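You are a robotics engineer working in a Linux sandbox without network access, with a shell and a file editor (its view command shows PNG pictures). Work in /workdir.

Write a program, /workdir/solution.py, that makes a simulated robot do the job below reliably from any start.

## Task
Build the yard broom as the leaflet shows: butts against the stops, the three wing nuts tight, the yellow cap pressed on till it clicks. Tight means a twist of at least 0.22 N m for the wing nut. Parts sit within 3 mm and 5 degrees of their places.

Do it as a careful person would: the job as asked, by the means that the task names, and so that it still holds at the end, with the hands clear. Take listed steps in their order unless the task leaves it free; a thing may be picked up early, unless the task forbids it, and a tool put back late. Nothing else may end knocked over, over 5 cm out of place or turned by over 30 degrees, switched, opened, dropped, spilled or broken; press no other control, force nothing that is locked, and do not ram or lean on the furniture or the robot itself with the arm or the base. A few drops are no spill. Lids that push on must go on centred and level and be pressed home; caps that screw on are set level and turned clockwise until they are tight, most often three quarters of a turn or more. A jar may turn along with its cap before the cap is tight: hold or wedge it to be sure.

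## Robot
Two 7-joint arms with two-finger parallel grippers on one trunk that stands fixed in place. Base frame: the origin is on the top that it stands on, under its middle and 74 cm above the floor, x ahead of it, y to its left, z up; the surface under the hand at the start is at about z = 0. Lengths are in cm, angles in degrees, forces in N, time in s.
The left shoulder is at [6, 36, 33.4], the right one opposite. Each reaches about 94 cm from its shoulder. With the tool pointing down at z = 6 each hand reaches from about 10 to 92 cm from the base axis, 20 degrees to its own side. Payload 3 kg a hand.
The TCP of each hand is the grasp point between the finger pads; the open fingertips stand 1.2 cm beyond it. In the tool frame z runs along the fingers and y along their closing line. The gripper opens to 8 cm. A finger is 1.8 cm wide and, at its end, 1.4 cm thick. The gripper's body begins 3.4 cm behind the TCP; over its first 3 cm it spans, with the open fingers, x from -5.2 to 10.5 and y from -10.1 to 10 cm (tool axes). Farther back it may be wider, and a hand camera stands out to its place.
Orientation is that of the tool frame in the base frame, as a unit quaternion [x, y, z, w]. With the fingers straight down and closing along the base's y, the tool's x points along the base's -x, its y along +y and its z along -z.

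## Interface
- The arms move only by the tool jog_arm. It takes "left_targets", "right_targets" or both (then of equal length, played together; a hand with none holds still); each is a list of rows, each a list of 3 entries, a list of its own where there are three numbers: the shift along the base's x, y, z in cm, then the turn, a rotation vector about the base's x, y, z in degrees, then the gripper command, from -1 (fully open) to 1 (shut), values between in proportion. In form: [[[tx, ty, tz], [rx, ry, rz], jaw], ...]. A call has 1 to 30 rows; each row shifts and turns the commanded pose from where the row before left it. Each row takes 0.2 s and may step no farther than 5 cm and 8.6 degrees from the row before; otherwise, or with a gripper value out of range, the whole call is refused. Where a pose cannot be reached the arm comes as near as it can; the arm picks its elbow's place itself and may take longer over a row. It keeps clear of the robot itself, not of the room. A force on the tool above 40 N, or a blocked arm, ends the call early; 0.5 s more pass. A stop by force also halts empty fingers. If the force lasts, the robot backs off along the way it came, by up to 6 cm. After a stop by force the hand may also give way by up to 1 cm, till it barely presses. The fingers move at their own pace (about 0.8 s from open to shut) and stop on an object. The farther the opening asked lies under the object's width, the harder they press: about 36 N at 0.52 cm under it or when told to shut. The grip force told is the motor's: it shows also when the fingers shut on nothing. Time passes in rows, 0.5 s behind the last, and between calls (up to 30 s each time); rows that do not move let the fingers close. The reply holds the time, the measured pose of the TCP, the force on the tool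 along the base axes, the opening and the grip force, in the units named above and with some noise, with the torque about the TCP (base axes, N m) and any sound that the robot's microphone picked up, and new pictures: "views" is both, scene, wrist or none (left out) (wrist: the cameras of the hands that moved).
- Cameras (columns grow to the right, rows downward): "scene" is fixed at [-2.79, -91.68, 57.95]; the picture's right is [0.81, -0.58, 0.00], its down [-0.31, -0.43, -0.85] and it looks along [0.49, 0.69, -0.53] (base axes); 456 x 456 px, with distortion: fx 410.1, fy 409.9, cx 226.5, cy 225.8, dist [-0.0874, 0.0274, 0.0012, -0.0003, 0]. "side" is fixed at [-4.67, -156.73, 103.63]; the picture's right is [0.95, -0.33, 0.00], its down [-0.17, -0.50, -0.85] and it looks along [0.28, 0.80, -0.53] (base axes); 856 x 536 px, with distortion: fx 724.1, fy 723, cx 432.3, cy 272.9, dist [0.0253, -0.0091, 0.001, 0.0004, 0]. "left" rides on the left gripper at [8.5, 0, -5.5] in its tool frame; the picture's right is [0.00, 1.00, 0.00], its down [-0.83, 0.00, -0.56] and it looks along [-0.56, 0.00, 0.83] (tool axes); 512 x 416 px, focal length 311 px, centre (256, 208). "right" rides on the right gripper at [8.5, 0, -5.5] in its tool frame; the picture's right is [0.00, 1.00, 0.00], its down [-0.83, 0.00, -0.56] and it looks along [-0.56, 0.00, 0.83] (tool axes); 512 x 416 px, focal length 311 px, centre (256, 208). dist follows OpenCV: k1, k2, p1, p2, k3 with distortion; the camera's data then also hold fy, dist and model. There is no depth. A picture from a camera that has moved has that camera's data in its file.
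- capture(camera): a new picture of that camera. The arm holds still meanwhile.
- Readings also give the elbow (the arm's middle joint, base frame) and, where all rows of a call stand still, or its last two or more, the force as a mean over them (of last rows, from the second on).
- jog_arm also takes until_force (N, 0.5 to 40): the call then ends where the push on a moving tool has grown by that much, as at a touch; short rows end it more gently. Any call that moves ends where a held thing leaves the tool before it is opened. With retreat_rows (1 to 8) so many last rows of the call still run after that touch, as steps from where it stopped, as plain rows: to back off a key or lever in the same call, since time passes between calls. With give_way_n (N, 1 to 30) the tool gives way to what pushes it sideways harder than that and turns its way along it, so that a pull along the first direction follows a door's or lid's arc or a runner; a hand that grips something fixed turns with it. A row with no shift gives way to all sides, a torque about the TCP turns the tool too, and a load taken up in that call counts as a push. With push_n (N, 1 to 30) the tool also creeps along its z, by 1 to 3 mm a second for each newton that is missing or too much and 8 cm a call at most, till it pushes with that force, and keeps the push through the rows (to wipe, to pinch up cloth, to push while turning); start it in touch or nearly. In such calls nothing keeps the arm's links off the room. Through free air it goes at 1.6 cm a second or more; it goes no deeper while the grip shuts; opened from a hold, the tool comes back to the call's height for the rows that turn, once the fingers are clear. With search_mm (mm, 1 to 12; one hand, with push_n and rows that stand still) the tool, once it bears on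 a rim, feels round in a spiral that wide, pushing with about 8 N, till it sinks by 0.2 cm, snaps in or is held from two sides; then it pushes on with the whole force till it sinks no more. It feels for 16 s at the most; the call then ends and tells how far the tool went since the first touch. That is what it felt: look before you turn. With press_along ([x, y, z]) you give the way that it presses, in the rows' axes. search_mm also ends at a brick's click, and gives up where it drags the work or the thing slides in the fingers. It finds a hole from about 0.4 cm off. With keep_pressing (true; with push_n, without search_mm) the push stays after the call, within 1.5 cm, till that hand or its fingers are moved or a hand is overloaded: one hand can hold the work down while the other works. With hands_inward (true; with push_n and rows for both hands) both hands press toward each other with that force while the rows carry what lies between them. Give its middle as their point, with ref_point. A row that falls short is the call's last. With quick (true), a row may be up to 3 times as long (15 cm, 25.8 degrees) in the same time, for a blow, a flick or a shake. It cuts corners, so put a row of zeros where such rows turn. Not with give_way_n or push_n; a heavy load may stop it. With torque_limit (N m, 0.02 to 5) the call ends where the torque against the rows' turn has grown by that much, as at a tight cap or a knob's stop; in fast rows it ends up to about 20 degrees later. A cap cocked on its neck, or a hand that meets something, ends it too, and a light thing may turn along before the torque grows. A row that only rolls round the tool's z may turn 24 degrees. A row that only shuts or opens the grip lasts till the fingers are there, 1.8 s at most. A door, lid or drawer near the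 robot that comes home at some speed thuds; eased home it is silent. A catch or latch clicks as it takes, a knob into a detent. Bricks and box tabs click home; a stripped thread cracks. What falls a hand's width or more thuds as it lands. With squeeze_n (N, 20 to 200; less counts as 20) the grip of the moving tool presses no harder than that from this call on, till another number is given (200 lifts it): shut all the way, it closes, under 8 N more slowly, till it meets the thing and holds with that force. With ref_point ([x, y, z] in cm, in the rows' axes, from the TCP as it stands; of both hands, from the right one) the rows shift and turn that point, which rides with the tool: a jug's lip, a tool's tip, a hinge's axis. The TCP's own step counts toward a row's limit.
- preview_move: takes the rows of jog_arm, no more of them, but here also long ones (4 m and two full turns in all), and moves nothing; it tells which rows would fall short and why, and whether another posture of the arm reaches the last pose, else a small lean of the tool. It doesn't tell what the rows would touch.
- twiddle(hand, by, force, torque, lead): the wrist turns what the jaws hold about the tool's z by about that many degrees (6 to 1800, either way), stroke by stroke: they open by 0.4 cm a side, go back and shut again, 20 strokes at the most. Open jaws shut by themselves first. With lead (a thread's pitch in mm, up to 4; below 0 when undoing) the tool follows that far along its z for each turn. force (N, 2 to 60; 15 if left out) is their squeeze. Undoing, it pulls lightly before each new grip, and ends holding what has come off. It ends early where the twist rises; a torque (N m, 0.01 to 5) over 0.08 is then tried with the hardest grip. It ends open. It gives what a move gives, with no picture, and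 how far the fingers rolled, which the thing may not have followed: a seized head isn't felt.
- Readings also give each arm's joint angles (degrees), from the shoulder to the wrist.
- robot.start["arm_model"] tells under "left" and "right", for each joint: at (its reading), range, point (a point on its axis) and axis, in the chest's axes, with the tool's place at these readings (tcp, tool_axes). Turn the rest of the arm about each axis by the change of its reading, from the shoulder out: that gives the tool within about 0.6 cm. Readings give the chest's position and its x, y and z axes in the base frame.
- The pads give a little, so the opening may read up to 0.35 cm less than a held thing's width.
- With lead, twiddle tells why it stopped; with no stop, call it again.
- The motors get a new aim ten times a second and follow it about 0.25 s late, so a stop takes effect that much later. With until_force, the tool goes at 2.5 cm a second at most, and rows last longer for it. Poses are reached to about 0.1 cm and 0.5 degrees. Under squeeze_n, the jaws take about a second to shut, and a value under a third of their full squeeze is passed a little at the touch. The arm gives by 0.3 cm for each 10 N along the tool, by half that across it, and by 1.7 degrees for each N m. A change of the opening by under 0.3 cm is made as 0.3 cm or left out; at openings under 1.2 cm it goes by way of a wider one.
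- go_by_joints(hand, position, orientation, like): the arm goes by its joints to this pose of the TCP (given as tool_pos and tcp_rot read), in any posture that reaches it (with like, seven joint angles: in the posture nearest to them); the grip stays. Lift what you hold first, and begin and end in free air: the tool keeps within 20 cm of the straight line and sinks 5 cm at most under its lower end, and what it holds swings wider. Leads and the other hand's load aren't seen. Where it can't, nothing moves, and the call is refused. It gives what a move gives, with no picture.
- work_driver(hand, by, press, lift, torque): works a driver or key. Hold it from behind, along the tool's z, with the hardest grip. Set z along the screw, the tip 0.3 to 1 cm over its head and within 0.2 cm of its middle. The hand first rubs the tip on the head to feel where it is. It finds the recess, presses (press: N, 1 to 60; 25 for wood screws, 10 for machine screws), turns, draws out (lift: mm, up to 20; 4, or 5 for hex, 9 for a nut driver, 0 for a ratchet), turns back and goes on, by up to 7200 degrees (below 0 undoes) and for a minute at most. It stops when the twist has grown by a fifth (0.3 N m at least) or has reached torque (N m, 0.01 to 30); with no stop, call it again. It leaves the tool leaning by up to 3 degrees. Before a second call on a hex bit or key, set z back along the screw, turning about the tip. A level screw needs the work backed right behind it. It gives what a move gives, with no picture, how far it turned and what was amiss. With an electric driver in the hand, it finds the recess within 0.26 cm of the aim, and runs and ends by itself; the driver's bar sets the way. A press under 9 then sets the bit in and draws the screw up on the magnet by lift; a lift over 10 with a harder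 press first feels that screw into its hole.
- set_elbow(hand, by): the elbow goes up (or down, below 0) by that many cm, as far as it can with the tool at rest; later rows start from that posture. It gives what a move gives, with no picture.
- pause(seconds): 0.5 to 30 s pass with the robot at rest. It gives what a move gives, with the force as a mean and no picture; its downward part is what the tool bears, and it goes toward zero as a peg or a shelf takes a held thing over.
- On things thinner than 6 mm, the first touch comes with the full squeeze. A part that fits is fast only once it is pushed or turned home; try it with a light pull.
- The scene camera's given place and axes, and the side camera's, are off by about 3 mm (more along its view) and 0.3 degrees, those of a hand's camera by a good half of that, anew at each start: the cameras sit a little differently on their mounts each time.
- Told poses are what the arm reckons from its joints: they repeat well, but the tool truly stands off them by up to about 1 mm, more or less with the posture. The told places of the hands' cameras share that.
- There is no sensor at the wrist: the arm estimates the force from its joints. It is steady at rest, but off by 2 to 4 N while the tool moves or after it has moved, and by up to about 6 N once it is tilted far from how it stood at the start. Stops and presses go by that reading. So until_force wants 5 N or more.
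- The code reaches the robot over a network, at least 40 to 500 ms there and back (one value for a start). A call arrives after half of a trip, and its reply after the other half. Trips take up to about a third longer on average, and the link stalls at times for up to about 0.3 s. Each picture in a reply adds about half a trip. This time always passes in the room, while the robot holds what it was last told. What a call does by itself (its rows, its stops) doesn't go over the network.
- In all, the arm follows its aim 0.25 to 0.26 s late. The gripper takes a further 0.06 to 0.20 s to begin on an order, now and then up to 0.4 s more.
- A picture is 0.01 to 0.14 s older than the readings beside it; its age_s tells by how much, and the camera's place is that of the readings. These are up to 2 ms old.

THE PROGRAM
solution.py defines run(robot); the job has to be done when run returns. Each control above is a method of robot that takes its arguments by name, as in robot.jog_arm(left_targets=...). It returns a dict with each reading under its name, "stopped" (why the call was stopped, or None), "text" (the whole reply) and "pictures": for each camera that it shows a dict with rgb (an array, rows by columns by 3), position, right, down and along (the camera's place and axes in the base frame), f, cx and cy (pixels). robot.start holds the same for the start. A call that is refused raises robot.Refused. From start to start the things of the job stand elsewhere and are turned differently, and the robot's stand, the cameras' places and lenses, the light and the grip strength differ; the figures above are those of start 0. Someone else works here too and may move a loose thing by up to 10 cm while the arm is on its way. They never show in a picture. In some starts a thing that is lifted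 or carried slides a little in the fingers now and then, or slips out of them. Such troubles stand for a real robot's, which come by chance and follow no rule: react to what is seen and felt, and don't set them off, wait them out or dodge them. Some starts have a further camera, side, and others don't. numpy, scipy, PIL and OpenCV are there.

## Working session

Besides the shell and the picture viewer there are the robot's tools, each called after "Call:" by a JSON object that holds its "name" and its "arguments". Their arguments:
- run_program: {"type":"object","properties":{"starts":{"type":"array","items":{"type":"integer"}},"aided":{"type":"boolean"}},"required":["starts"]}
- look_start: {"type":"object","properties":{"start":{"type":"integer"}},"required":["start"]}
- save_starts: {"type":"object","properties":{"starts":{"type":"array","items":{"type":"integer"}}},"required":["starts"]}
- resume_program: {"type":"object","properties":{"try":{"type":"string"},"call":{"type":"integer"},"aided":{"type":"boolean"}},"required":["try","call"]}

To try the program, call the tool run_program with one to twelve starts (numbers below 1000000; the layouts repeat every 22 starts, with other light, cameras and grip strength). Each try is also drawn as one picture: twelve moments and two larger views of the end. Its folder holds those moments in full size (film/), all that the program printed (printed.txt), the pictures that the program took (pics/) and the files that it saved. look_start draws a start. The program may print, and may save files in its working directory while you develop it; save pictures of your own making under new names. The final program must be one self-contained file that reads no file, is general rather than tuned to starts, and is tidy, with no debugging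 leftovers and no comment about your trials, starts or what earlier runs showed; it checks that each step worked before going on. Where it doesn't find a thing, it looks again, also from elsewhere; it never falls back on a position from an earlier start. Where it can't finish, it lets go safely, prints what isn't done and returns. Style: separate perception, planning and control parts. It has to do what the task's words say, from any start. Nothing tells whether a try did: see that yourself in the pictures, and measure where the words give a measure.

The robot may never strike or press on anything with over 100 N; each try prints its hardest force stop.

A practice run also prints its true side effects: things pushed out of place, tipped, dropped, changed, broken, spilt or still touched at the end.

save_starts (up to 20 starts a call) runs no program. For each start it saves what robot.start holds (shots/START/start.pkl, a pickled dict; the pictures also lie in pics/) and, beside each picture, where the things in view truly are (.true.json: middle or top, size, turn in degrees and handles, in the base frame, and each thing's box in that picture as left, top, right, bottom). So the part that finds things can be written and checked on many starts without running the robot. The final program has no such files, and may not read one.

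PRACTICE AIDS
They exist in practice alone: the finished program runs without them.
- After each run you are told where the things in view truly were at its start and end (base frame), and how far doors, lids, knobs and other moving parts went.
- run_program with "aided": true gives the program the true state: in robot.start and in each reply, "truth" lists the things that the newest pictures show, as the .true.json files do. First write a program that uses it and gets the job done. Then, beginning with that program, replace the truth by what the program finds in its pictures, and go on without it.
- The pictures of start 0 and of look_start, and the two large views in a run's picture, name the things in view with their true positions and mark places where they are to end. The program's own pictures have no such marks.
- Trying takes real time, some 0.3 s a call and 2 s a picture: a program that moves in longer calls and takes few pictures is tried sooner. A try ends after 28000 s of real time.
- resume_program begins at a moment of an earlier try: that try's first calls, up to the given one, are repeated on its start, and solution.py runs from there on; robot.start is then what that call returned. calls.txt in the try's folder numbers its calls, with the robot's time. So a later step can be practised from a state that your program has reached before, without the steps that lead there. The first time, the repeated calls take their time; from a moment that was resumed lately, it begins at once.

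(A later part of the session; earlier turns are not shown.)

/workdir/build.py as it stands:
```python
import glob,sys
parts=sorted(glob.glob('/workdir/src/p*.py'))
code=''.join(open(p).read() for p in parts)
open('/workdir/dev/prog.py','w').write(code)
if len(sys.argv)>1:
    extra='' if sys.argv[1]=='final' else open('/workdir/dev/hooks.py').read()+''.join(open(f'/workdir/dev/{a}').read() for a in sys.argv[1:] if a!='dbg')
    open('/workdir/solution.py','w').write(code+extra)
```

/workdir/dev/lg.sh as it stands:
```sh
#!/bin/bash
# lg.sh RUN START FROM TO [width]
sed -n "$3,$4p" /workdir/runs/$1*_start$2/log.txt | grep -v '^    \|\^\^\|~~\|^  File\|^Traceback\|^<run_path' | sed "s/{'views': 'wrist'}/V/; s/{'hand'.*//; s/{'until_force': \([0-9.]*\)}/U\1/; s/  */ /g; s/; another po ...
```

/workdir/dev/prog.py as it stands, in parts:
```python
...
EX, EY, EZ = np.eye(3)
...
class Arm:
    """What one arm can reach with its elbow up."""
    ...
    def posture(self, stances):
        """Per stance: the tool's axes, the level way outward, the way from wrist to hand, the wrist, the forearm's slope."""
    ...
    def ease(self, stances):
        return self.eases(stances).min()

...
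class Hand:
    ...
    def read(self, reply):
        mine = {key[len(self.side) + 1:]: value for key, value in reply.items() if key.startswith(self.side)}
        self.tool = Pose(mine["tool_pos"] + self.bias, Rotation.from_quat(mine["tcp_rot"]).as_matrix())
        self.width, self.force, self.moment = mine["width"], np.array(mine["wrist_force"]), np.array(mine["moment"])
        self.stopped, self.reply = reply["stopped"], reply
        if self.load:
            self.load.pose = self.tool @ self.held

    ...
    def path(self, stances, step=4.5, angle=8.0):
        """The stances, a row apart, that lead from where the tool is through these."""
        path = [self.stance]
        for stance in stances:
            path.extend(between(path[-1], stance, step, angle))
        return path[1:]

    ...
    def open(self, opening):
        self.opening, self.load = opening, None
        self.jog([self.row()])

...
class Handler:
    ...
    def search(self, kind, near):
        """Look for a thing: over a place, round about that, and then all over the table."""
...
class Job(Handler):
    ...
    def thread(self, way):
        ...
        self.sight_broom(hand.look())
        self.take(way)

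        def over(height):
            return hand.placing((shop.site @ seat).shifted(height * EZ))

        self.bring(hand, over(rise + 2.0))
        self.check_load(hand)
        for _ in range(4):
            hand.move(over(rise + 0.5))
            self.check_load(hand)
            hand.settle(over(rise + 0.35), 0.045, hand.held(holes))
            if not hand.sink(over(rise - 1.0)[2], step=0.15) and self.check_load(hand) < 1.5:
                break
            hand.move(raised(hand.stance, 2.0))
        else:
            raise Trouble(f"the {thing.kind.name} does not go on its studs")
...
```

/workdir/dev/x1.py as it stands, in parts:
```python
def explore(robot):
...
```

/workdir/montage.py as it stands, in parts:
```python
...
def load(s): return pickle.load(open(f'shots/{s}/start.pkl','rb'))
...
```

```bash
cd /workdir; cat > tmp/e1.py <<'E'
import pickle, re, collections, numpy as np
np.set_printoptions(precision=1, suppress=True, linewidth=200)
for s in (3,4):
    out, model = pickle.load(open(f'runs/034_start{s}/explore.pkl','rb'))
    c = collections.Counter(re.sub(r'[\d.]+','N',(o[1] or 'ok').split('(')[-1].split(';')[0]) for o in out)
    print(s, len(out), c)
    if s==3:
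        for k in model['left']: print(k, np.array(model['left'][k]).round(2).tolist())
        for k in ('point','axis','at'): print(k, np.array(model['right'][k]).round(2).tolist())
        for o in out[:12]: print(o[0][-1], len(o[0]), (o[1] or '')[:150])
    seen=set()
    for o in out:
        k=tuple(o[2])
        if k not in seen: seen.add(k); print(o[4], o[2], o[3])
E
python3 tmp/e1.py
```

```text
3 660 Counter({'ok': 297, 'row N: the arm would meet the other arm': 241, "row N: the arm would meet the robot's body": 122})
at [1.73, -49.88, -26.84, 160.64, -21.94, 67.64, -7.64]
range [[-164.0, 164.0], [-99.0, 99.0], [-164.0, 164.0], [6.0, 174.0], [-164.0, 164.0], [-33.0, 179.0], [-209.0, 119.0]]
point [[6.0, 36.0, 0.0], [6.0, 36.0, 0.0], [-18.15, 36.73, 20.37], [-13.3, 40.31, 26.0], [24.37, 48.44, 18.41], [24.37, 48.44, 18.41], [33.08, 49.6, 7.69]]
axis [[0.0, 0.0, -1.0], [0.03, 1.0, 0.0], [0.76, -0.02, -0.64], [-0.26, 0.9, -0.35], [-0.92, -0.12, 0.38], [-0.13, 0.99, 0.0], [0.0, 0.0, 1.0]]Traceback (most recent call last):
  File "/workdir/tmp/e1.py", line 8, in <module>
    for k in model['left']: print(k, np.array(model['left'][k]).round(2).tolist())
                                     ~~~~~~~~~~~~~~~~~~~~~~~~~~~~~~~~^^^
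numpy._core._exceptions._UFuncOutputCastingError: Cannot cast ufunc 'multiply' output from dtype('float64') to dtype('bool') with casting rule 'same_kind'
```

```bash
cd /workdir; sed -i "s/for k in model\['left'\]: print.*/print({k:v for k,v in model['left'].items() if k not in ('at','range','point','axis')})/" tmp/e1.py; python3 tmp/e1.py | cut -c1-260; ls tmp/*.py | head -40; cat tmp/p2.py
```

```text
3 660 Counter({'ok': 297, 'row N: the arm would meet the other arm': 241, "row N: the arm would meet the robot's body": 122})
{'slides': [False, False, False, False, False, False, False], 'tcp': [33.06, 49.6, -2.31], 'tool_axes': [[-1.0, 0.0009, 0.0015], [0.0009, 1.0, -0.0001], [-0.0015, -0.0001, -1.0]]}
point [[6.0, -36.0, 0.0], [6.0, -36.0, 0.0], [18.12, -27.84, 28.02], [23.77, -23.18, 24.22], [53.05, 0.58, 13.23], [53.05, 0.58, 13.23], [59.83, 6.19, 2.53]]
axis [[0.0, 0.0, 1.0], [-0.56, 0.83, 0.0], [0.38, 0.26, 0.89], [-0.62, 0.78, 0.04], [0.68, 0.56, -0.48], [-0.64, 0.77, 0.0], [-0.0, 0.0, -1.0]]
at [33.94, 27.54, 4.99, 90.94, -2.62, 61.64, 39.6]
[  6.9 -27.5  14.  -63.8   0.    0. ] 11 row 3, 4, 5, 6, 7, 8, 9, 10 (row 3: the arm would meet the robot's body; short by 4.5 cm and 0.0 degrees; no clear posture reaches the last pose from 
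[  0.5 -45.5   2.  -86.9  28.    0. ] 13 row 3, 4, 5, 6, 7, 8, 9, 10, 11, 12 (row 3: the arm would meet the robot's body; short by 27.4 cm and 27.0 degrees; no clear posture reaches the last 
[  -6.6   11.3    2.  -174.4    0.     0. ] 13 
[  25.2  -30.5    2.  -145.9    0.     0. ] 13 
[ 11.6 -46.7  14.  -52.   20.    0. ] 11 row 2, 3, 4, 5, 6, 7, 8, 9, 10 (row 2: the arm would meet the other arm; short by 23.2 cm and 17.0 degrees; no clear posture reaches the last pose fro
[  8.1   0.4  28.  -50.7 -20.    0. ] 11 
[ 15.5 -29.6   2.    2.2  20.    0. ] 12 row 8, 9, 10, 11 (row 8: the arm would meet the robot's body; short by 0.6 cm and 0.0 degrees; no clear posture reaches the last pose from here)
[  21.5  -49.6   14.  -243.4  -48.     0. ] 17 row 13, 14, 15, 16 (row 13: the arm would meet the other arm; short by 2.0 cm and 0.0 degrees; no clear posture reaches the last pose from here)
[   8.6   -1.9   28.  -117.2  -20.     0. ] 13 row 3, 8, 9, 10, 11, 12 (row 3: the arm would meet the other arm; short by 4.7 cm and 11.0 degrees; no clear posture reaches the last pose from here; 
[  8.6 -15.2   2.  -72.    0.    0. ] 12 row 3, 4, 5, 6, 7, 8, 9, 10, 11 (row 3: the arm would meet the robot's body; short by 15.3 cm and 0.0 degrees; another posture of the arm reaches the 
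[  -0.6  -48.     8.  -124.9   28.     0. ] 13 row 3, 4, 5, 6, 7, 8, 9, 10, 11, 12 (row 3: the arm would meet the other arm; short by 12.0 cm and 16.0 degrees; no clear posture reaches the last pos
[  -4.8    8.5    8.  -143.2  -20.     0. ] 14 row 12, 13 (row 12: the arm would meet the robot's body; short by 0.4 cm and 0.0 degrees; no clear posture reaches the last pose from here; it does wi
[  8.9 -67.8  42.1 -85.4  -0.1  -0.1] [-82.2, -44.3, -1.9, 145.0, -1.4, 79.4, 2.1] [19.7, -22.0, -10.7, 140.2, -4.5, 61.6, 11.9]
[ 26.5 -60.5  42.  -49.9  -0.2   0.2] [-50.9, -44.0, 0.6, 144.9, 0.6, 79.4, -0.6] [19.7, -22.0, -10.7, 140.2, -4.5, 61.6, 11.9]
[ 36.1 -46.9  42.1 -19.9   0.   -0.1] [-19.6, -44.1, -0.2, 144.8, -0.2, 79.3, 0.2] [19.7, -22.0, -10.7, 140.2, -4.5, 61.6, 11.9]
[ 37.5 -30.5  41.9   9.9  -0.2   0.2] [9.1, -44.1, 0.5, 145.0, 0.5, 79.2, -0.5] [19.7, -22.0, -10.7, 140.2, -4.5, 61.6, 11.9]
[ 38.  -18.   20.1  99.9  -0.    0. ] [35.9, -18.7, -7.2, 160.7, -3.7, 37.9, -67.9] [19.7, -22.0, -10.7, 140.2, -4.5, 61.6, 11.9]
[ 45.  -10.   20.  -69.8  -0.3   0.1] [28.8, -1.7, 4.9, 142.5, 0.6, 39.0, 103.1] [19.7, -22.0, -10.7, 140.2, -4.5, 61.6, 11.9]
4 660 Counter({'ok': 301, 'row N: the arm would meet the other arm': 225, "row N: the arm would meet the robot's body": 132, 'row N: the arm is stretched': 1, 'N is at the shoulder)': 1})
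[  8.8 -67.8  41.9 -84.9  -0.4  -0.2] [-82.6, -44.0, -1.6, 144.9, -1.5, 79.5, 1.4] [-2.4, -22.0, 9.9, 140.3, 4.2, 61.5, 4.8]
[ 26.5 -60.5  42.  -50.1   0.3  -0. ] [-50.9, -44.3, 0.6, 145.1, 0.5, 79.0, -0.4] [-2.4, -22.0, 9.9, 140.3, 4.2, 61.5, 4.8]
[ 36.1 -46.9  42.  -20.   -0.2   0.1] [-19.4, -43.8, -0.4, 144.8, -0.2, 79.3, 0.3] [-2.4, -22.0, 9.9, 140.3, 4.2, 61.5, 4.8]
[ 37.5 -30.4  42.   10.2  -0.    0. ] [9.4, -44.2, 0.6, 145.1, 0.5, 79.1, -0.5] [-2.4, -22.0, 9.9, 140.3, 4.2, 61.5, 4.8]
[ 37.9 -18.   20.  100.3  -0.   -0.2] [36.1, -18.7, -7.4, 160.8, -4.0, 37.7, -68.0] [-2.4, -22.0, 9.9, 140.3, 4.2, 61.5, 4.8]
[ 45.  -10.   20.  -70.3  -0.1   0.2] [31.9, -1.6, 1.7, 142.4, 0.4, 39.0, 103.6] [-2.4, -22.0, 9.9, 140.3, 4.2, 61.5, 4.8]
tmp/a.py
tmp/b.py
tmp/c.py
tmp/d.py
tmp/e.py
tmp/e1.py
tmp/h.py
tmp/h2.py
tmp/n.py
tmp/n1.py
tmp/n2.py
tmp/n3.py
tmp/n4.py
tmp/n5.py
tmp/n6.py
tmp/p.py
tmp/p2.py
tmp/p3.py
tmp/q.py
tmp/q2.py
tmp/q3.py
import sys; sys.path.insert(0,'/workdir/dev')
from tl import *
buf=[]
def log(*a):
    if a[0]=='   ': buf.append(a[1][:4]+a[2][0].upper()+('' if isinstance(a[3],str) else '>%.0f,%.0f'%tuple(a[3])))
    else:
        t=' '.join(b for b in buf if '>' in b or VERB>400); print('  ',*a,'|',t[-VERB:],flush=True); buf.clear()
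prog.log=log; prog.fp=lambda p:f'({p.p[0]:.0f},{p.p[1]:.0f},{p.yaw:.0f})'
import os
VERB=int(os.environ.get('VERB',150))
KINDS={k.name:k for k in vars(prog).values() if isinstance(k,Kind)}
S0=pickle.load(open('/workdir/shots/0/start.pkl','rb'))
EXTRA={12:[lying_nut((60.5,10,.7),40),Pose.flat(50.3,-3,.8,0)],15:[Pose((43.31,27.72,.7),lying_nut((0,0,0),139.7-90).R)]}
def shop(s,run=None):
    d=run or sorted(glob.glob(f'/workdir/runs/02[234]_start{s}/shop.pkl'))[-1]
    parts,fx=pickle.load(open(d,'rb'))
    w=Workshop([Arm(h,S0['arm_model'][h],S0['chest position']) for h in('left','right')])
    w.parts=[Thing(KINDS[n],Pose(p,R)) for n,p,R in parts]; w.fixtures=[Thing(KINDS[n],Pose(p,R)) for n,p,R in fx]
    if not run:
        if s==18: w.parts=[t for t in w.parts if not(t.kind is NUT and t.pose.p[0]<25)]+[Thing(NUT,Pose((61.46,47.02,.7),lying_nut((0,0,0),-44.5+90).R))]
        if s==13: [t for t in w.all(NUT) if abs(t.pose.p[1]-24.6)<.5][0].pose.p[2]=1.5
        w.parts+=[Thing(NUT,p) for p in EXTRA.get(s,[])]
    return w
def plan(s):
    w=shop(s); t=time.time(); print('start',s,'tray',prog.fp(w.one(TRAY).pose))
    try: w.choose_site()
    except Trouble as e: print('  FAIL',e,round(time.time()-t)); return
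    print('  ->',prog.fp(w.site),round(time.time()-t),flush=True)
if __name__=='__main__':
    for s in sys.argv[1:]: plan(int(s))
```

```bash
cd /workdir; cat dev/tl.py | head -20; cat > tmp/e2.py <<'E'
import sys; sys.path.insert(0,'/workdir/dev')
from tl import *
import re
from scipy.optimize import minimize, differential_evolution
S0=pickle.load(open('/workdir/shots/0/start.pkl','rb'))
L,R=[Arm(h,S0['arm_model'][h],S0['chest position']) for h in('left','right')]
def pts(arm, st):
    st=np.atleast_2d(st); axes,outward,offset,wrist,slope=arm.posture(st)
    fore=np.cos(slope)[:,None]*outward+np.sin(slope)[:,None]*EZ
    W=arm.shoulder+wrist; E=W-arm.FORE*fore; S=np.tile(arm.shoulder,(len(st),1))
    T=lambda p: st[:,:3]+axes@np.array(p,float)
    G=[[S+(E-S)*t for t in (0,.25,.5,.75)],[E],[E+(W-E)*t for t in (.2,.4,.6,.8)],[W],[T((0,0,-20.7)),T((0,0,-14))],[T((0,y,-6.9)) for y in (-7,0,7)],[T((9.2,0,-6.6))],[T((0,0,-1))]]
    return np.stack([p for g in G for p in g],1), np.array([i for i,g in enumerate(G) for p in g])
names='upper elbow fore wrist hub palm cam tip'.split()
X=[];Y=[];I=[];ST=[]
for s in (3,4):
    out,_=pickle.load(open(f'/workdir/runs/034_start{s}/explore.pkl','rb'))
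    for way,text,rj,lj,idle in out:
        if text:
            m=re.search(r'\(row (\d+): the arm would meet (the other|the robot)',text)
            if not m: continue
            k=int(m.group(1)); lab=1 if 'other' in m.group(2) else 2
            if L.ease(way[k])<-1: k0=k; lab=None
        else: k=len(way); lab=None
        for j in range(2,k):
            if L.ease(way[j])>-1: ST.append(way[j]);Y.append(0);I.append(idle)
        if lab and k>=2: ST.append(way[k]);Y.append(lab);I.append(idle)
ST=np.array(ST);Y=np.array(Y);I=np.array(I)
P,g=pts(L,ST);Q,_=pts(R,I)
D=np.linalg.norm(P[:,:,None]-Q[:,None],axis=-1)
n=len(names)
DG=np.stack([np.stack([D[:,g==a][:,:,g==b].min((1,2)) for b in range(n)],1) for a in range(n)],1)
print(len(Y),np.bincount(Y))
def arms(r): return (DG-r[:,None]-r[None]).min((1,2))
def col(c,z0,z1):
    q=np.stack([np.full(P.shape[:2],c[0]),np.full(P.shape[:2],c[1]),np.clip(P[:,:,2],z0,z1)],-1)
    return np.linalg.norm(P-q,axis=-1)
def body(r,b):
    d1=(col((6,-36),-10,b[1])-r[g]-b[0]).min(1); d2=(col((b[2],b[5]),-10,b[4])-r[g]-b[3]).min(1)
    return d1,d2
def loss(v):
    r=v[:n]; a=arms(r); d1,d2=body(r,v[n:]); al=np.minimum(a,np.minimum(d1,d2))
    h=lambda x: np.log1p(np.maximum(x,0))
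    return h(0.5-al[Y==0]).sum()+3*h(a[Y==1]+.5).sum()+3*h(np.minimum(d1,d2)[Y==2]+.5).sum()
if __name__=='__main__':
    v=np.r_[7,7,7,7,6,4,3,3, 9,25,-2,5,60,0.]
    for it in range(2):
        v=minimize(loss,v,method='Powell',options=dict(xtol=.05,ftol=1e-3)).x; print(round(loss(v)),dict(zip(names,v.round(1))),v[n:].round(1))
    r=v[:n]; a=arms(r); d1,d2=body(r,v[n:]); al=np.minimum(a,np.minimum(d1,d2))
    print('ok pct',np.percentile(al[Y==0],[0,.5,1,2,5,10]))
    print('arm pct',np.percentile(a[Y==1],[10,50,75,90,95,100])); print('body pct',np.percentile(np.minimum(d1,d2)[Y==2],[10,50,75,90,95,100]))
    which=(DG-r[:,None]-r[None]).reshape(len(Y),-1).argmin(1)
    import collections
    print(collections.Counter((names[w//n],names[w%n]) for w in which[Y==1]).most_common(12))
    print('base',(d1<d2)[Y==2].sum(),'pole',(d1>=d2)[Y==2].sum())
    np.save('/workdir/tmp/v.npy',v)
E
python3 build.py; time python3 tmp/e2.py
```

```text
import sys; sys.path.insert(0,'/workdir/dev')
from prog import *
import prog, pickle, glob, time
from vis import L, mont
np.set_printoptions(precision=3,suppress=True,linewidth=200)
def draw(view,items,sc=1,box=None,gain=1.0):
    im=np.clip(view.rgb*gain,0,255).astype(np.uint8)
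    im[view.clear==0]//=2
    if sc!=1: im=cv2.resize(im,None,fx=sc,fy=sc,interpolation=cv2.INTER_CUBIC)
    for k,(shape,pose) in enumerate(items):
        pts=gather(shape(pose.inv()(view.eye.p)))[0]
        for u,v in view.project(pose(pts)):
            if abs(u)<3000 and abs(v)<3000:
                if sc>1: cv2.circle(im,(int((u+.5)*sc),int((v+.5)*sc)),1,[(255,0,0),(0,255,0),(255,0,255)][k%3],-1)
                elif 0<=u<511 and 0<=v<415: im[int(v+.5),int(u+.5)]=[(255,0,0),(0,255,0),(255,0,255)][k%3]
    if box is not None:
        b=[max(int(x*sc),0) for x in box]; im=im[b[1]:b[3],b[0]:b[2]]
    return im
def around(view,p,r): 
    u,v=view.project(p); u=np.clip(u,r,512-r); v=np.clip(v,r,416-r); return (u-r,v-r,u+r,v+r)
9723 [9059  442  222]
738 {'upper': np.float64(13.4), 'elbow': np.float64(7.0), 'fore': np.float64(9.6), 'wrist': np.float64(10.1), 'hub': np.float64(5.2), 'palm': np.float64(3.0), 'cam': np.float64(1.4), 'tip': np.float64(3.8)} [10.7 25.  -5.6  3.1 60.  -0.7]
738 {'upper': np.float64(13.3), 'elbow': np.float64(7.0), 'fore': np.float64(9.6), 'wrist': np.float64(10.1), 'hub': np.float64(5.2), 'palm': np.float64(3.0), 'cam': np.float64(1.4), 'tip': np.float64(3.7)} [10.7 25.  -5.6  3.  60.  -0.3]
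ok pct [-6.692 -2.844 -2.011 -0.852  0.856  2.831]
arm pct [-9.951 -2.852 -1.013  0.513  1.581  9.5  ]
body pct [-7.981 -2.275 -0.507  3.653  5.531 14.899]
[(('palm', 'wrist'), 81), (('palm', 'upper'), 77), (('hub', 'upper'), 74), (('wrist', 'upper'), 69), (('palm', 'hub'), 31), (('hub', 'palm'), 19), (('hub', 'wrist'), 13), (('wrist', 'hub'), 12), (('hub', 'fore'), 8), (('cam', 'upper'), 7), (('tip', 'upper'), 7), (('wrist', 'palm'), 6)]
base 40 pole 182
real	0m8.564s
user	0m8.453s
sys	0m0.216s
```

```bash
cd /workdir; cat > tmp/e3.py <<'E'
import sys; sys.path.insert(0,'/workdir/dev')
from tl import *
import re, collections
from scipy.optimize import minimize
S0=pickle.load(open('/workdir/shots/0/start.pkl','rb'))
L,R=[Arm(h,S0['arm_model'][h],S0['chest position']) for h in('left','right')]
def pts(arm, st):
    st=np.atleast_2d(st); axes,outward,offset,wrist,slope=arm.posture(st)
    fore=np.cos(slope)[:,None]*outward+np.sin(slope)[:,None]*EZ
    W=arm.shoulder+wrist; E=W-arm.FORE*fore; S=np.tile(arm.shoulder,(len(st),1))
    T=lambda p: st[:,:3]+axes@np.array(p,float)
    G=[[S],[S-10*EZ,S-20*EZ],[S+(E-S)*t for t in (.33,.66)],[E],[E+(W-E)*t for t in (.25,.5,.75)],[W],[T((0,0,-20.7))],[T((0,0,-14))],[T((0,y,-6.9)) for y in (-7,0,7)],[T((9.2,0,-6.6))],[T((0,0,-1))]]
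    return np.stack([p for g in G for p in g],1), np.array([i for i,g in enumerate(G) for p in g])
names='shoulder column upper elbow fore wrist hub flange palm cam tip'.split()
Y=[];I=[];ST=[];SH=[]
for s in (3,4):
    out,_=pickle.load(open(f'/workdir/runs/034_start{s}/explore.pkl','rb'))
    for way,text,rj,lj,idle in out:
        lab=None
        if text:
            m=re.search(r'\(row (\d+): the arm would meet (the other|the robot).*?short by ([\d.]+) cm',text)
            if not m: continue
            k=int(m.group(1)); lab=1 if 'other' in m.group(2) else 2
            if L.ease(way[k])<-1: lab=None
        else: k=len(way)
        for j in range(2,k):
            if L.ease(way[j])>-1: ST.append(way[j]);Y.append(0);I.append(idle)
        if lab and k>=2 and float(m.group(3))<3.5 and np.linalg.norm((way[k]-way[k-1])[:3])<4: ST.append(way[k]);Y.append(lab);I.append(idle)
ST=np.array(ST);Y=np.array(Y);I=np.array(I)
P,g=pts(L,ST);Q,_=pts(R,I)
D=np.linalg.norm(P[:,:,None]-Q[:,None],axis=-1)
n=len(names)
DG=np.stack([np.stack([D[:,g==a][:,:,g==b].min((1,2)) for b in range(n)],1) for a in range(n)],1)
print(len(Y),np.bincount(Y))
def arms(r): return (DG-r[:,None]-r[None]).min((1,2))
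def col(c,z0,z1):
    q=np.stack([np.full(P.shape[:2],c[0]),np.full(P.shape[:2],c[1]),np.clip(P[:,:,2],z0,z1)],-1)
    return np.linalg.norm(P-q,axis=-1)
def body(r,b):
    return (col((6,-36),-10,b[1])-r[g]-b[0]).min(1), (col((b[2],0),-10,b[4])-r[g]-b[3])[:,g>3].min(1)
v0=np.r_[12,9,9,10,8,9,7,6,4,3,3, 9,8,-2,5,60]
def loss(v):
    r=v[:n]; a=arms(r); d1,d2=body(r,v[n:]); al=np.minimum(a,np.minimum(d1,d2))
    h=lambda x: np.log1p(np.maximum(x,0))
    return h(0.3-al[Y==0]).sum()+2*h(al[Y>0]+.3).sum()+0.15*((v-v0)[:-1]**2).sum()
if __name__=='__main__':
    rng=np.random.default_rng(0); best=(1e9,v0)
    for t in range(5):
        v=minimize(loss,best[1]+rng.normal(0,1.5,len(v0))*(t>0),method='Powell',options=dict(xtol=.05,ftol=1e-3)).x
        best=min(best,(loss(v),v),key=lambda x:x[0])
    v=best[1]; print(round(loss(v)),{k:float(x) for k,x in zip(names,v.round(1))},v[n:].round(1))
    r=v[:n]; a=arms(r); d1,d2=body(r,v[n:]); al=np.minimum(a,np.minimum(d1,d2))
    print('ok pct',np.percentile(al[Y==0],[0,.5,1,2,5,10]))
    print('arm pct',np.percentile(al[Y==1],[0,10,50,75,90,95,100])); print('body pct',np.percentile(al[Y==2],[0,10,50,75,90,95,100]))
    which=(DG-r[:,None]-r[None]).reshape(len(Y),-1).argmin(1)
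    print(collections.Counter((names[w//n],names[w%n]) for w in which[Y==1]).most_common(12))
    for s,x,a1,a2 in list(zip(ST[Y==2],al[Y==2],d1[Y==2],d2[Y==2]))[::3]:
        if x>2: print(s.round(0),x.round(1),a1.round(1),a2.round(1))
    np.save('/workdir/tmp/v.npy',v)
E
time python3 tmp/e3.py
```

```text
9305 [9059  159   87]
331 {'shoulder': 14.3, 'column': 9.0, 'upper': 11.3, 'elbow': 9.5, 'fore': 6.8, 'wrist': 8.0, 'hub': 4.7, 'flange': 5.2, 'palm': 2.3, 'cam': 0.3, 'tip': 2.2} [12.  10.5 -4.1  1.6 60. ]
ok pct [-5.319 -1.278 -0.403  0.516  2.163  4.087]
arm pct [-5.965 -3.049 -0.831  0.09   1.102  2.557  5.829]
body pct [-4.023 -2.297 -0.3    3.927  6.521  8.488 13.484]
[(('palm', 'shoulder'), 35), (('hub', 'shoulder'), 27), (('wrist', 'shoulder'), 21), (('palm', 'flange'), 15), (('flange', 'shoulder'), 9), (('cam', 'shoulder'), 6), (('palm', 'palm'), 5), (('wrist', 'hub'), 5), (('wrist', 'upper'), 4), (('hub', 'palm'), 4), (('hub', 'upper'), 3), (('flange', 'wrist'), 3)]
[  14.    8.    2. -179.    0.    0.] 13.0 23.3 13.0
[  8.   5.   8. -43.   0.   0.] 3.6 22.5 3.6
[13.  0.  2.  2.  0.  0.] 6.3 16.0 6.3
[ 12.   7.   2. -78. -20.   0.] 5.9 21.4 5.9
[  9.   0.   2.  -8. -20.   0.] 5.1 15.1 5.1
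[ 11.   8.   2. -79. -20.   0.] 5.4 22.1 5.4
[ 11.   1.   2. -88.   0.   0.] 4.0 20.8 4.0
[  9.  -6.   8. -40.   0.   0.] 3.5 10.7 3.5
[  12.   11.    2. -113.    0.    0.] 12.9 30.5 12.9
real	0m36.894s
user	0m36.883s
sys	0m0.196s
```

```bash
cd /workdir; python3 - <<'E'
s=open('tmp/e3.py').read()
s=s.replace("(col((b[2],0),-10,b[4])-r[g]-b[3])[:,g>3].min(1)","np.minimum((col((b[2],0),-10,b[4])-r[g]-b[3])[:,g>3].min(1),(col((b[5],0),-10,b[7])-r[g]-b[6])[:,g>3].min(1))")
s=s.replace("9,8,-2,5,60]","11,8,-3,3,60,0,7,5]").replace("(v-v0)[:-1]","(v-v0)").replace("range(5)","range(4)")
open('tmp/e3.py','w').write(s)
E
time python3 tmp/e3.py; grep -n "POLE\|IDLE_HAND\|ARM_BASE\|shy\|shunned" src/*.py | cut -c1-110
```

```text
9305 [9059  159   87]
225 {'shoulder': 14.3, 'column': 9.0, 'upper': 11.3, 'elbow': 8.8, 'fore': 8.0, 'wrist': 8.5, 'hub': 4.9, 'flange': 5.5, 'palm': 2.0, 'cam': 0.2, 'tip': 2.6} [12.  10.6 -6.2 -0.4 60.  -0.6  5.5 10.1]
ok pct [-5.523 -0.807 -0.109  0.556  2.079  3.812]
arm pct [-5.728 -2.964 -0.855  0.098  1.193  2.042  5.535]
body pct [-4.226 -2.653 -0.928 -0.199  2.675  4.104  7.18 ]
[(('palm', 'shoulder'), 32), (('hub', 'shoulder'), 27), (('wrist', 'shoulder'), 23), (('palm', 'flange'), 12), (('flange', 'shoulder'), 10), (('wrist', 'hub'), 8), (('wrist', 'upper'), 6), (('cam', 'shoulder'), 5), (('hub', 'palm'), 4), (('palm', 'wrist'), 4), (('flange', 'flange'), 4), (('hub', 'upper'), 3)]
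[  14.    8.    2. -179.    0.    0.] 6.7 23.5 6.7
[  7.  13.  14. -98. -48.   0.] 3.2 20.9 3.2
[  12.   11.    2. -113.    0.    0.] 7.0 30.2 7.0
src/p40_plan.py:88:        self.shunned = np.array([2.0 * (thing.kind is ARM_BASE) for thing in self.things])
src/p40_plan.py:89:        self.spans = np.einsum("nij,nj->ni", np.abs(self.axes), self.halves) + (self.pads +
src/p40_plan.py:97:    def near(self, body, margin, shy=False):
src/p40_plan.py:105:            if gap - self.pads[n] < max(margin, shy * self.shunned[n]) and self.things[n] 
src/p40_plan.py:111:        return any(thing.kind not in (ARM_BASE, POLE, IDLE_HAND) for thing in self.near(ar
src/p40_plan.py:376:ARM_BASE = Kind("robot", [Solid((0, 0, 0), (0, 0, 45), 7.5), Solid((-16, -6.5, 0), (-3, 6.
src/p40_plan.py:377:POLE = Kind("pole", [Solid((-4, 0, 0), (0, 0, 60), 5.5)])
src/p40_plan.py:378:IDLE_HAND = Kind("idle hand", [Solid((-4, -9, -25), (9, 9, 0), 2.0)])
src/p40_plan.py:407:        self.fixtures = [Thing(ARM_BASE, Pose(arm.shoulder * (1, 1, 0))) for arm in arms]
src/p40_plan.py:408:        self.fixtures += [Thing(POLE, Pose()), Thing(WALL, Pose((87.5, 0, 0)))]
src/p40_plan.py:610:                and not obstacles.near(body, 0.1, shy=True) and not obstacles.meet_arm(arm
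src/p40_plan.py:611:                and not any(obstacles.near(moved(stance_pose(up), hand), 0.9, shy=True) fo
src/p40_plan.py:764:            for body, shy in ((load, False), (hand, True)):
src/p40_plan.py:768:                    if lowest(swept) < min(margin, 0.5) or obstacles.near(swept, margin, s
src/p60_handle.py:22:        obstacles = Obstacles(things + [Thing(IDLE_HAND, self.other(hand).tool)])
real	0m50.683s
user	0m50.698s
sys	0m0.180s
```

```bash
cd /workdir; for s in 2 7 12; do echo == $s; grep -n 'TROUBLE\|left the tool\|slipp\|leaves\|thud' runs/033_start$s/log.txt | cut -c1-210 | sed 's/\[[^]]*\] F\[[^]]*\]//; s/  */ /g' | head -24; done; dev/lg.sh 033 7 880 905 170
```

```text
== 2
432:TROUBLE the bundle is not in the fingers as it was taken
851:TROUBLE the fingers missed the cover
1014: #737 917.6 L4 [49.83 39.79 9.79] Mz-0.22 w0.0 e-1 stopped in row 4 (left hand): the held thing left the tool; the commanded pose is now the measured one {'stopped in 
1015:TROUBLE the left arm was held up: stopped in row 4 (left hand): the held thing left the tool; the commanded pose is now the measured one
1036:<run_path>.Trouble: the left arm was held up: stopped in row 4 (left hand): the held thing left the tool; the commanded pose is now the measured one
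1050:TROUBLE the washer cannot be moved
1071:TROUBLE the washer cannot be moved
1091:TROUBLE the washer cannot be moved
1111:TROUBLE the washer cannot be moved
1131:TROUBLE the washer cannot be moved
== 7
250:TROUBLE the left hand has no clear way
336: #182 298.8 L4 [37.66 -3.39 8.28] Mz0.07 w0.0 e0 stopped in row 4 (left hand): the held thing left the tool; the commanded pose is now the measured one {'stopped in row
337:TROUBLE the left arm was held up: stopped in row 4 (left hand): the held thing left the tool; the commanded pose is now the measured one
356:<run_path>.Trouble: the left arm was held up: stopped in row 4 (left hand): the held thing left the tool; the commanded pose is now the measured one
561: #374 562.9 L4 [25.27 -9.34 8.83] Mz0.05 w0.0 e-1 stopped in row 4 (left hand): the held thing left the tool; the commanded pose is now the measured one {'stopped
562:TROUBLE the left arm was held up: stopped in row 4 (left hand): the held thing left the tool; the commanded pose is now the measured one
584:<run_path>.Trouble: the left arm was held up: stopped in row 4 (left hand): the held thing left the tool; the commanded pose is now the measured one
616:TROUBLE the right hand has no clear way
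657:TROUBLE the right hand has no clear way
760:TROUBLE the right hand has no clear way
801:TROUBLE the right hand has no clear way
888:TROUBLE the left arm was held up: out of reach
911:TROUBLE the left arm was held up: out of reach
931:TROUBLE the left arm was held up: out of reach
951:TROUBLE the left arm was held up: out of reach
971:TROUBLE the left arm was held up: out of reach
991:TROUBLE the left arm was held up: out of reach
== 12
214:TROUBLE the left hand has no clear way
556:TROUBLE the left hand has no clear way
740:TROUBLE a bundle does not lie in its groove
764:TROUBLE the bundle cannot be moved
784:TROUBLE the bundle cannot be moved
804:TROUBLE the bundle cannot be moved
824:TROUBLE the bundle cannot be moved
844:TROUBLE the bundle cannot be moved
cpu 60
NEXT bundle left aside [ 10.54 -19.45 1.99 -118.64 1. 0.03] [ 35.55 -30.87 2.08 -133.64 -0. 0. ] (54.87,-10.60,1.48 y-133.6 t0.0,0.0)
 #587 876.7 L4 [22.12 -6.33 11.8 ] [-102.5 -11.4 -0.1] F[-0.1 -1.5 -0.7] Mz0.04 w3.92 e0 
 #588 878.5 L4 [ 10.44 -19.38 9.03] [-118.8 1.1 0.1] F[ 0.8 0.2 -0.7] Mz0.06 w3.92 e2 
 #589 879.5 L1 [ 10.48 -19.45 9.01] [-118.8 1.2 0.2] F[ 0.4 0.2 -0.5] Mz0.06 w3.92 e2 
 #590 880.4 L1 [ 10.56 -19.51 9.04] [-118.8 1.3 0.3] F[ 0.8 -0.1 0.1] Mz0.05 w3.92 e2 V 
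refit bundle (23.95,5.11,0.90 y-118.6 t1.0,0.0) -> (23.49,4.82,0.90 y-118.0 t1.0,0.0) 0.62 42
 #591 881.5 L2 [ 10.57 -19.51 9.04] [-118.8 1.2 0.2] F[0.7 0. 0. ] Mz0.04 w3.92 e2 
TROUBLE the left arm was held up: out of reach
```

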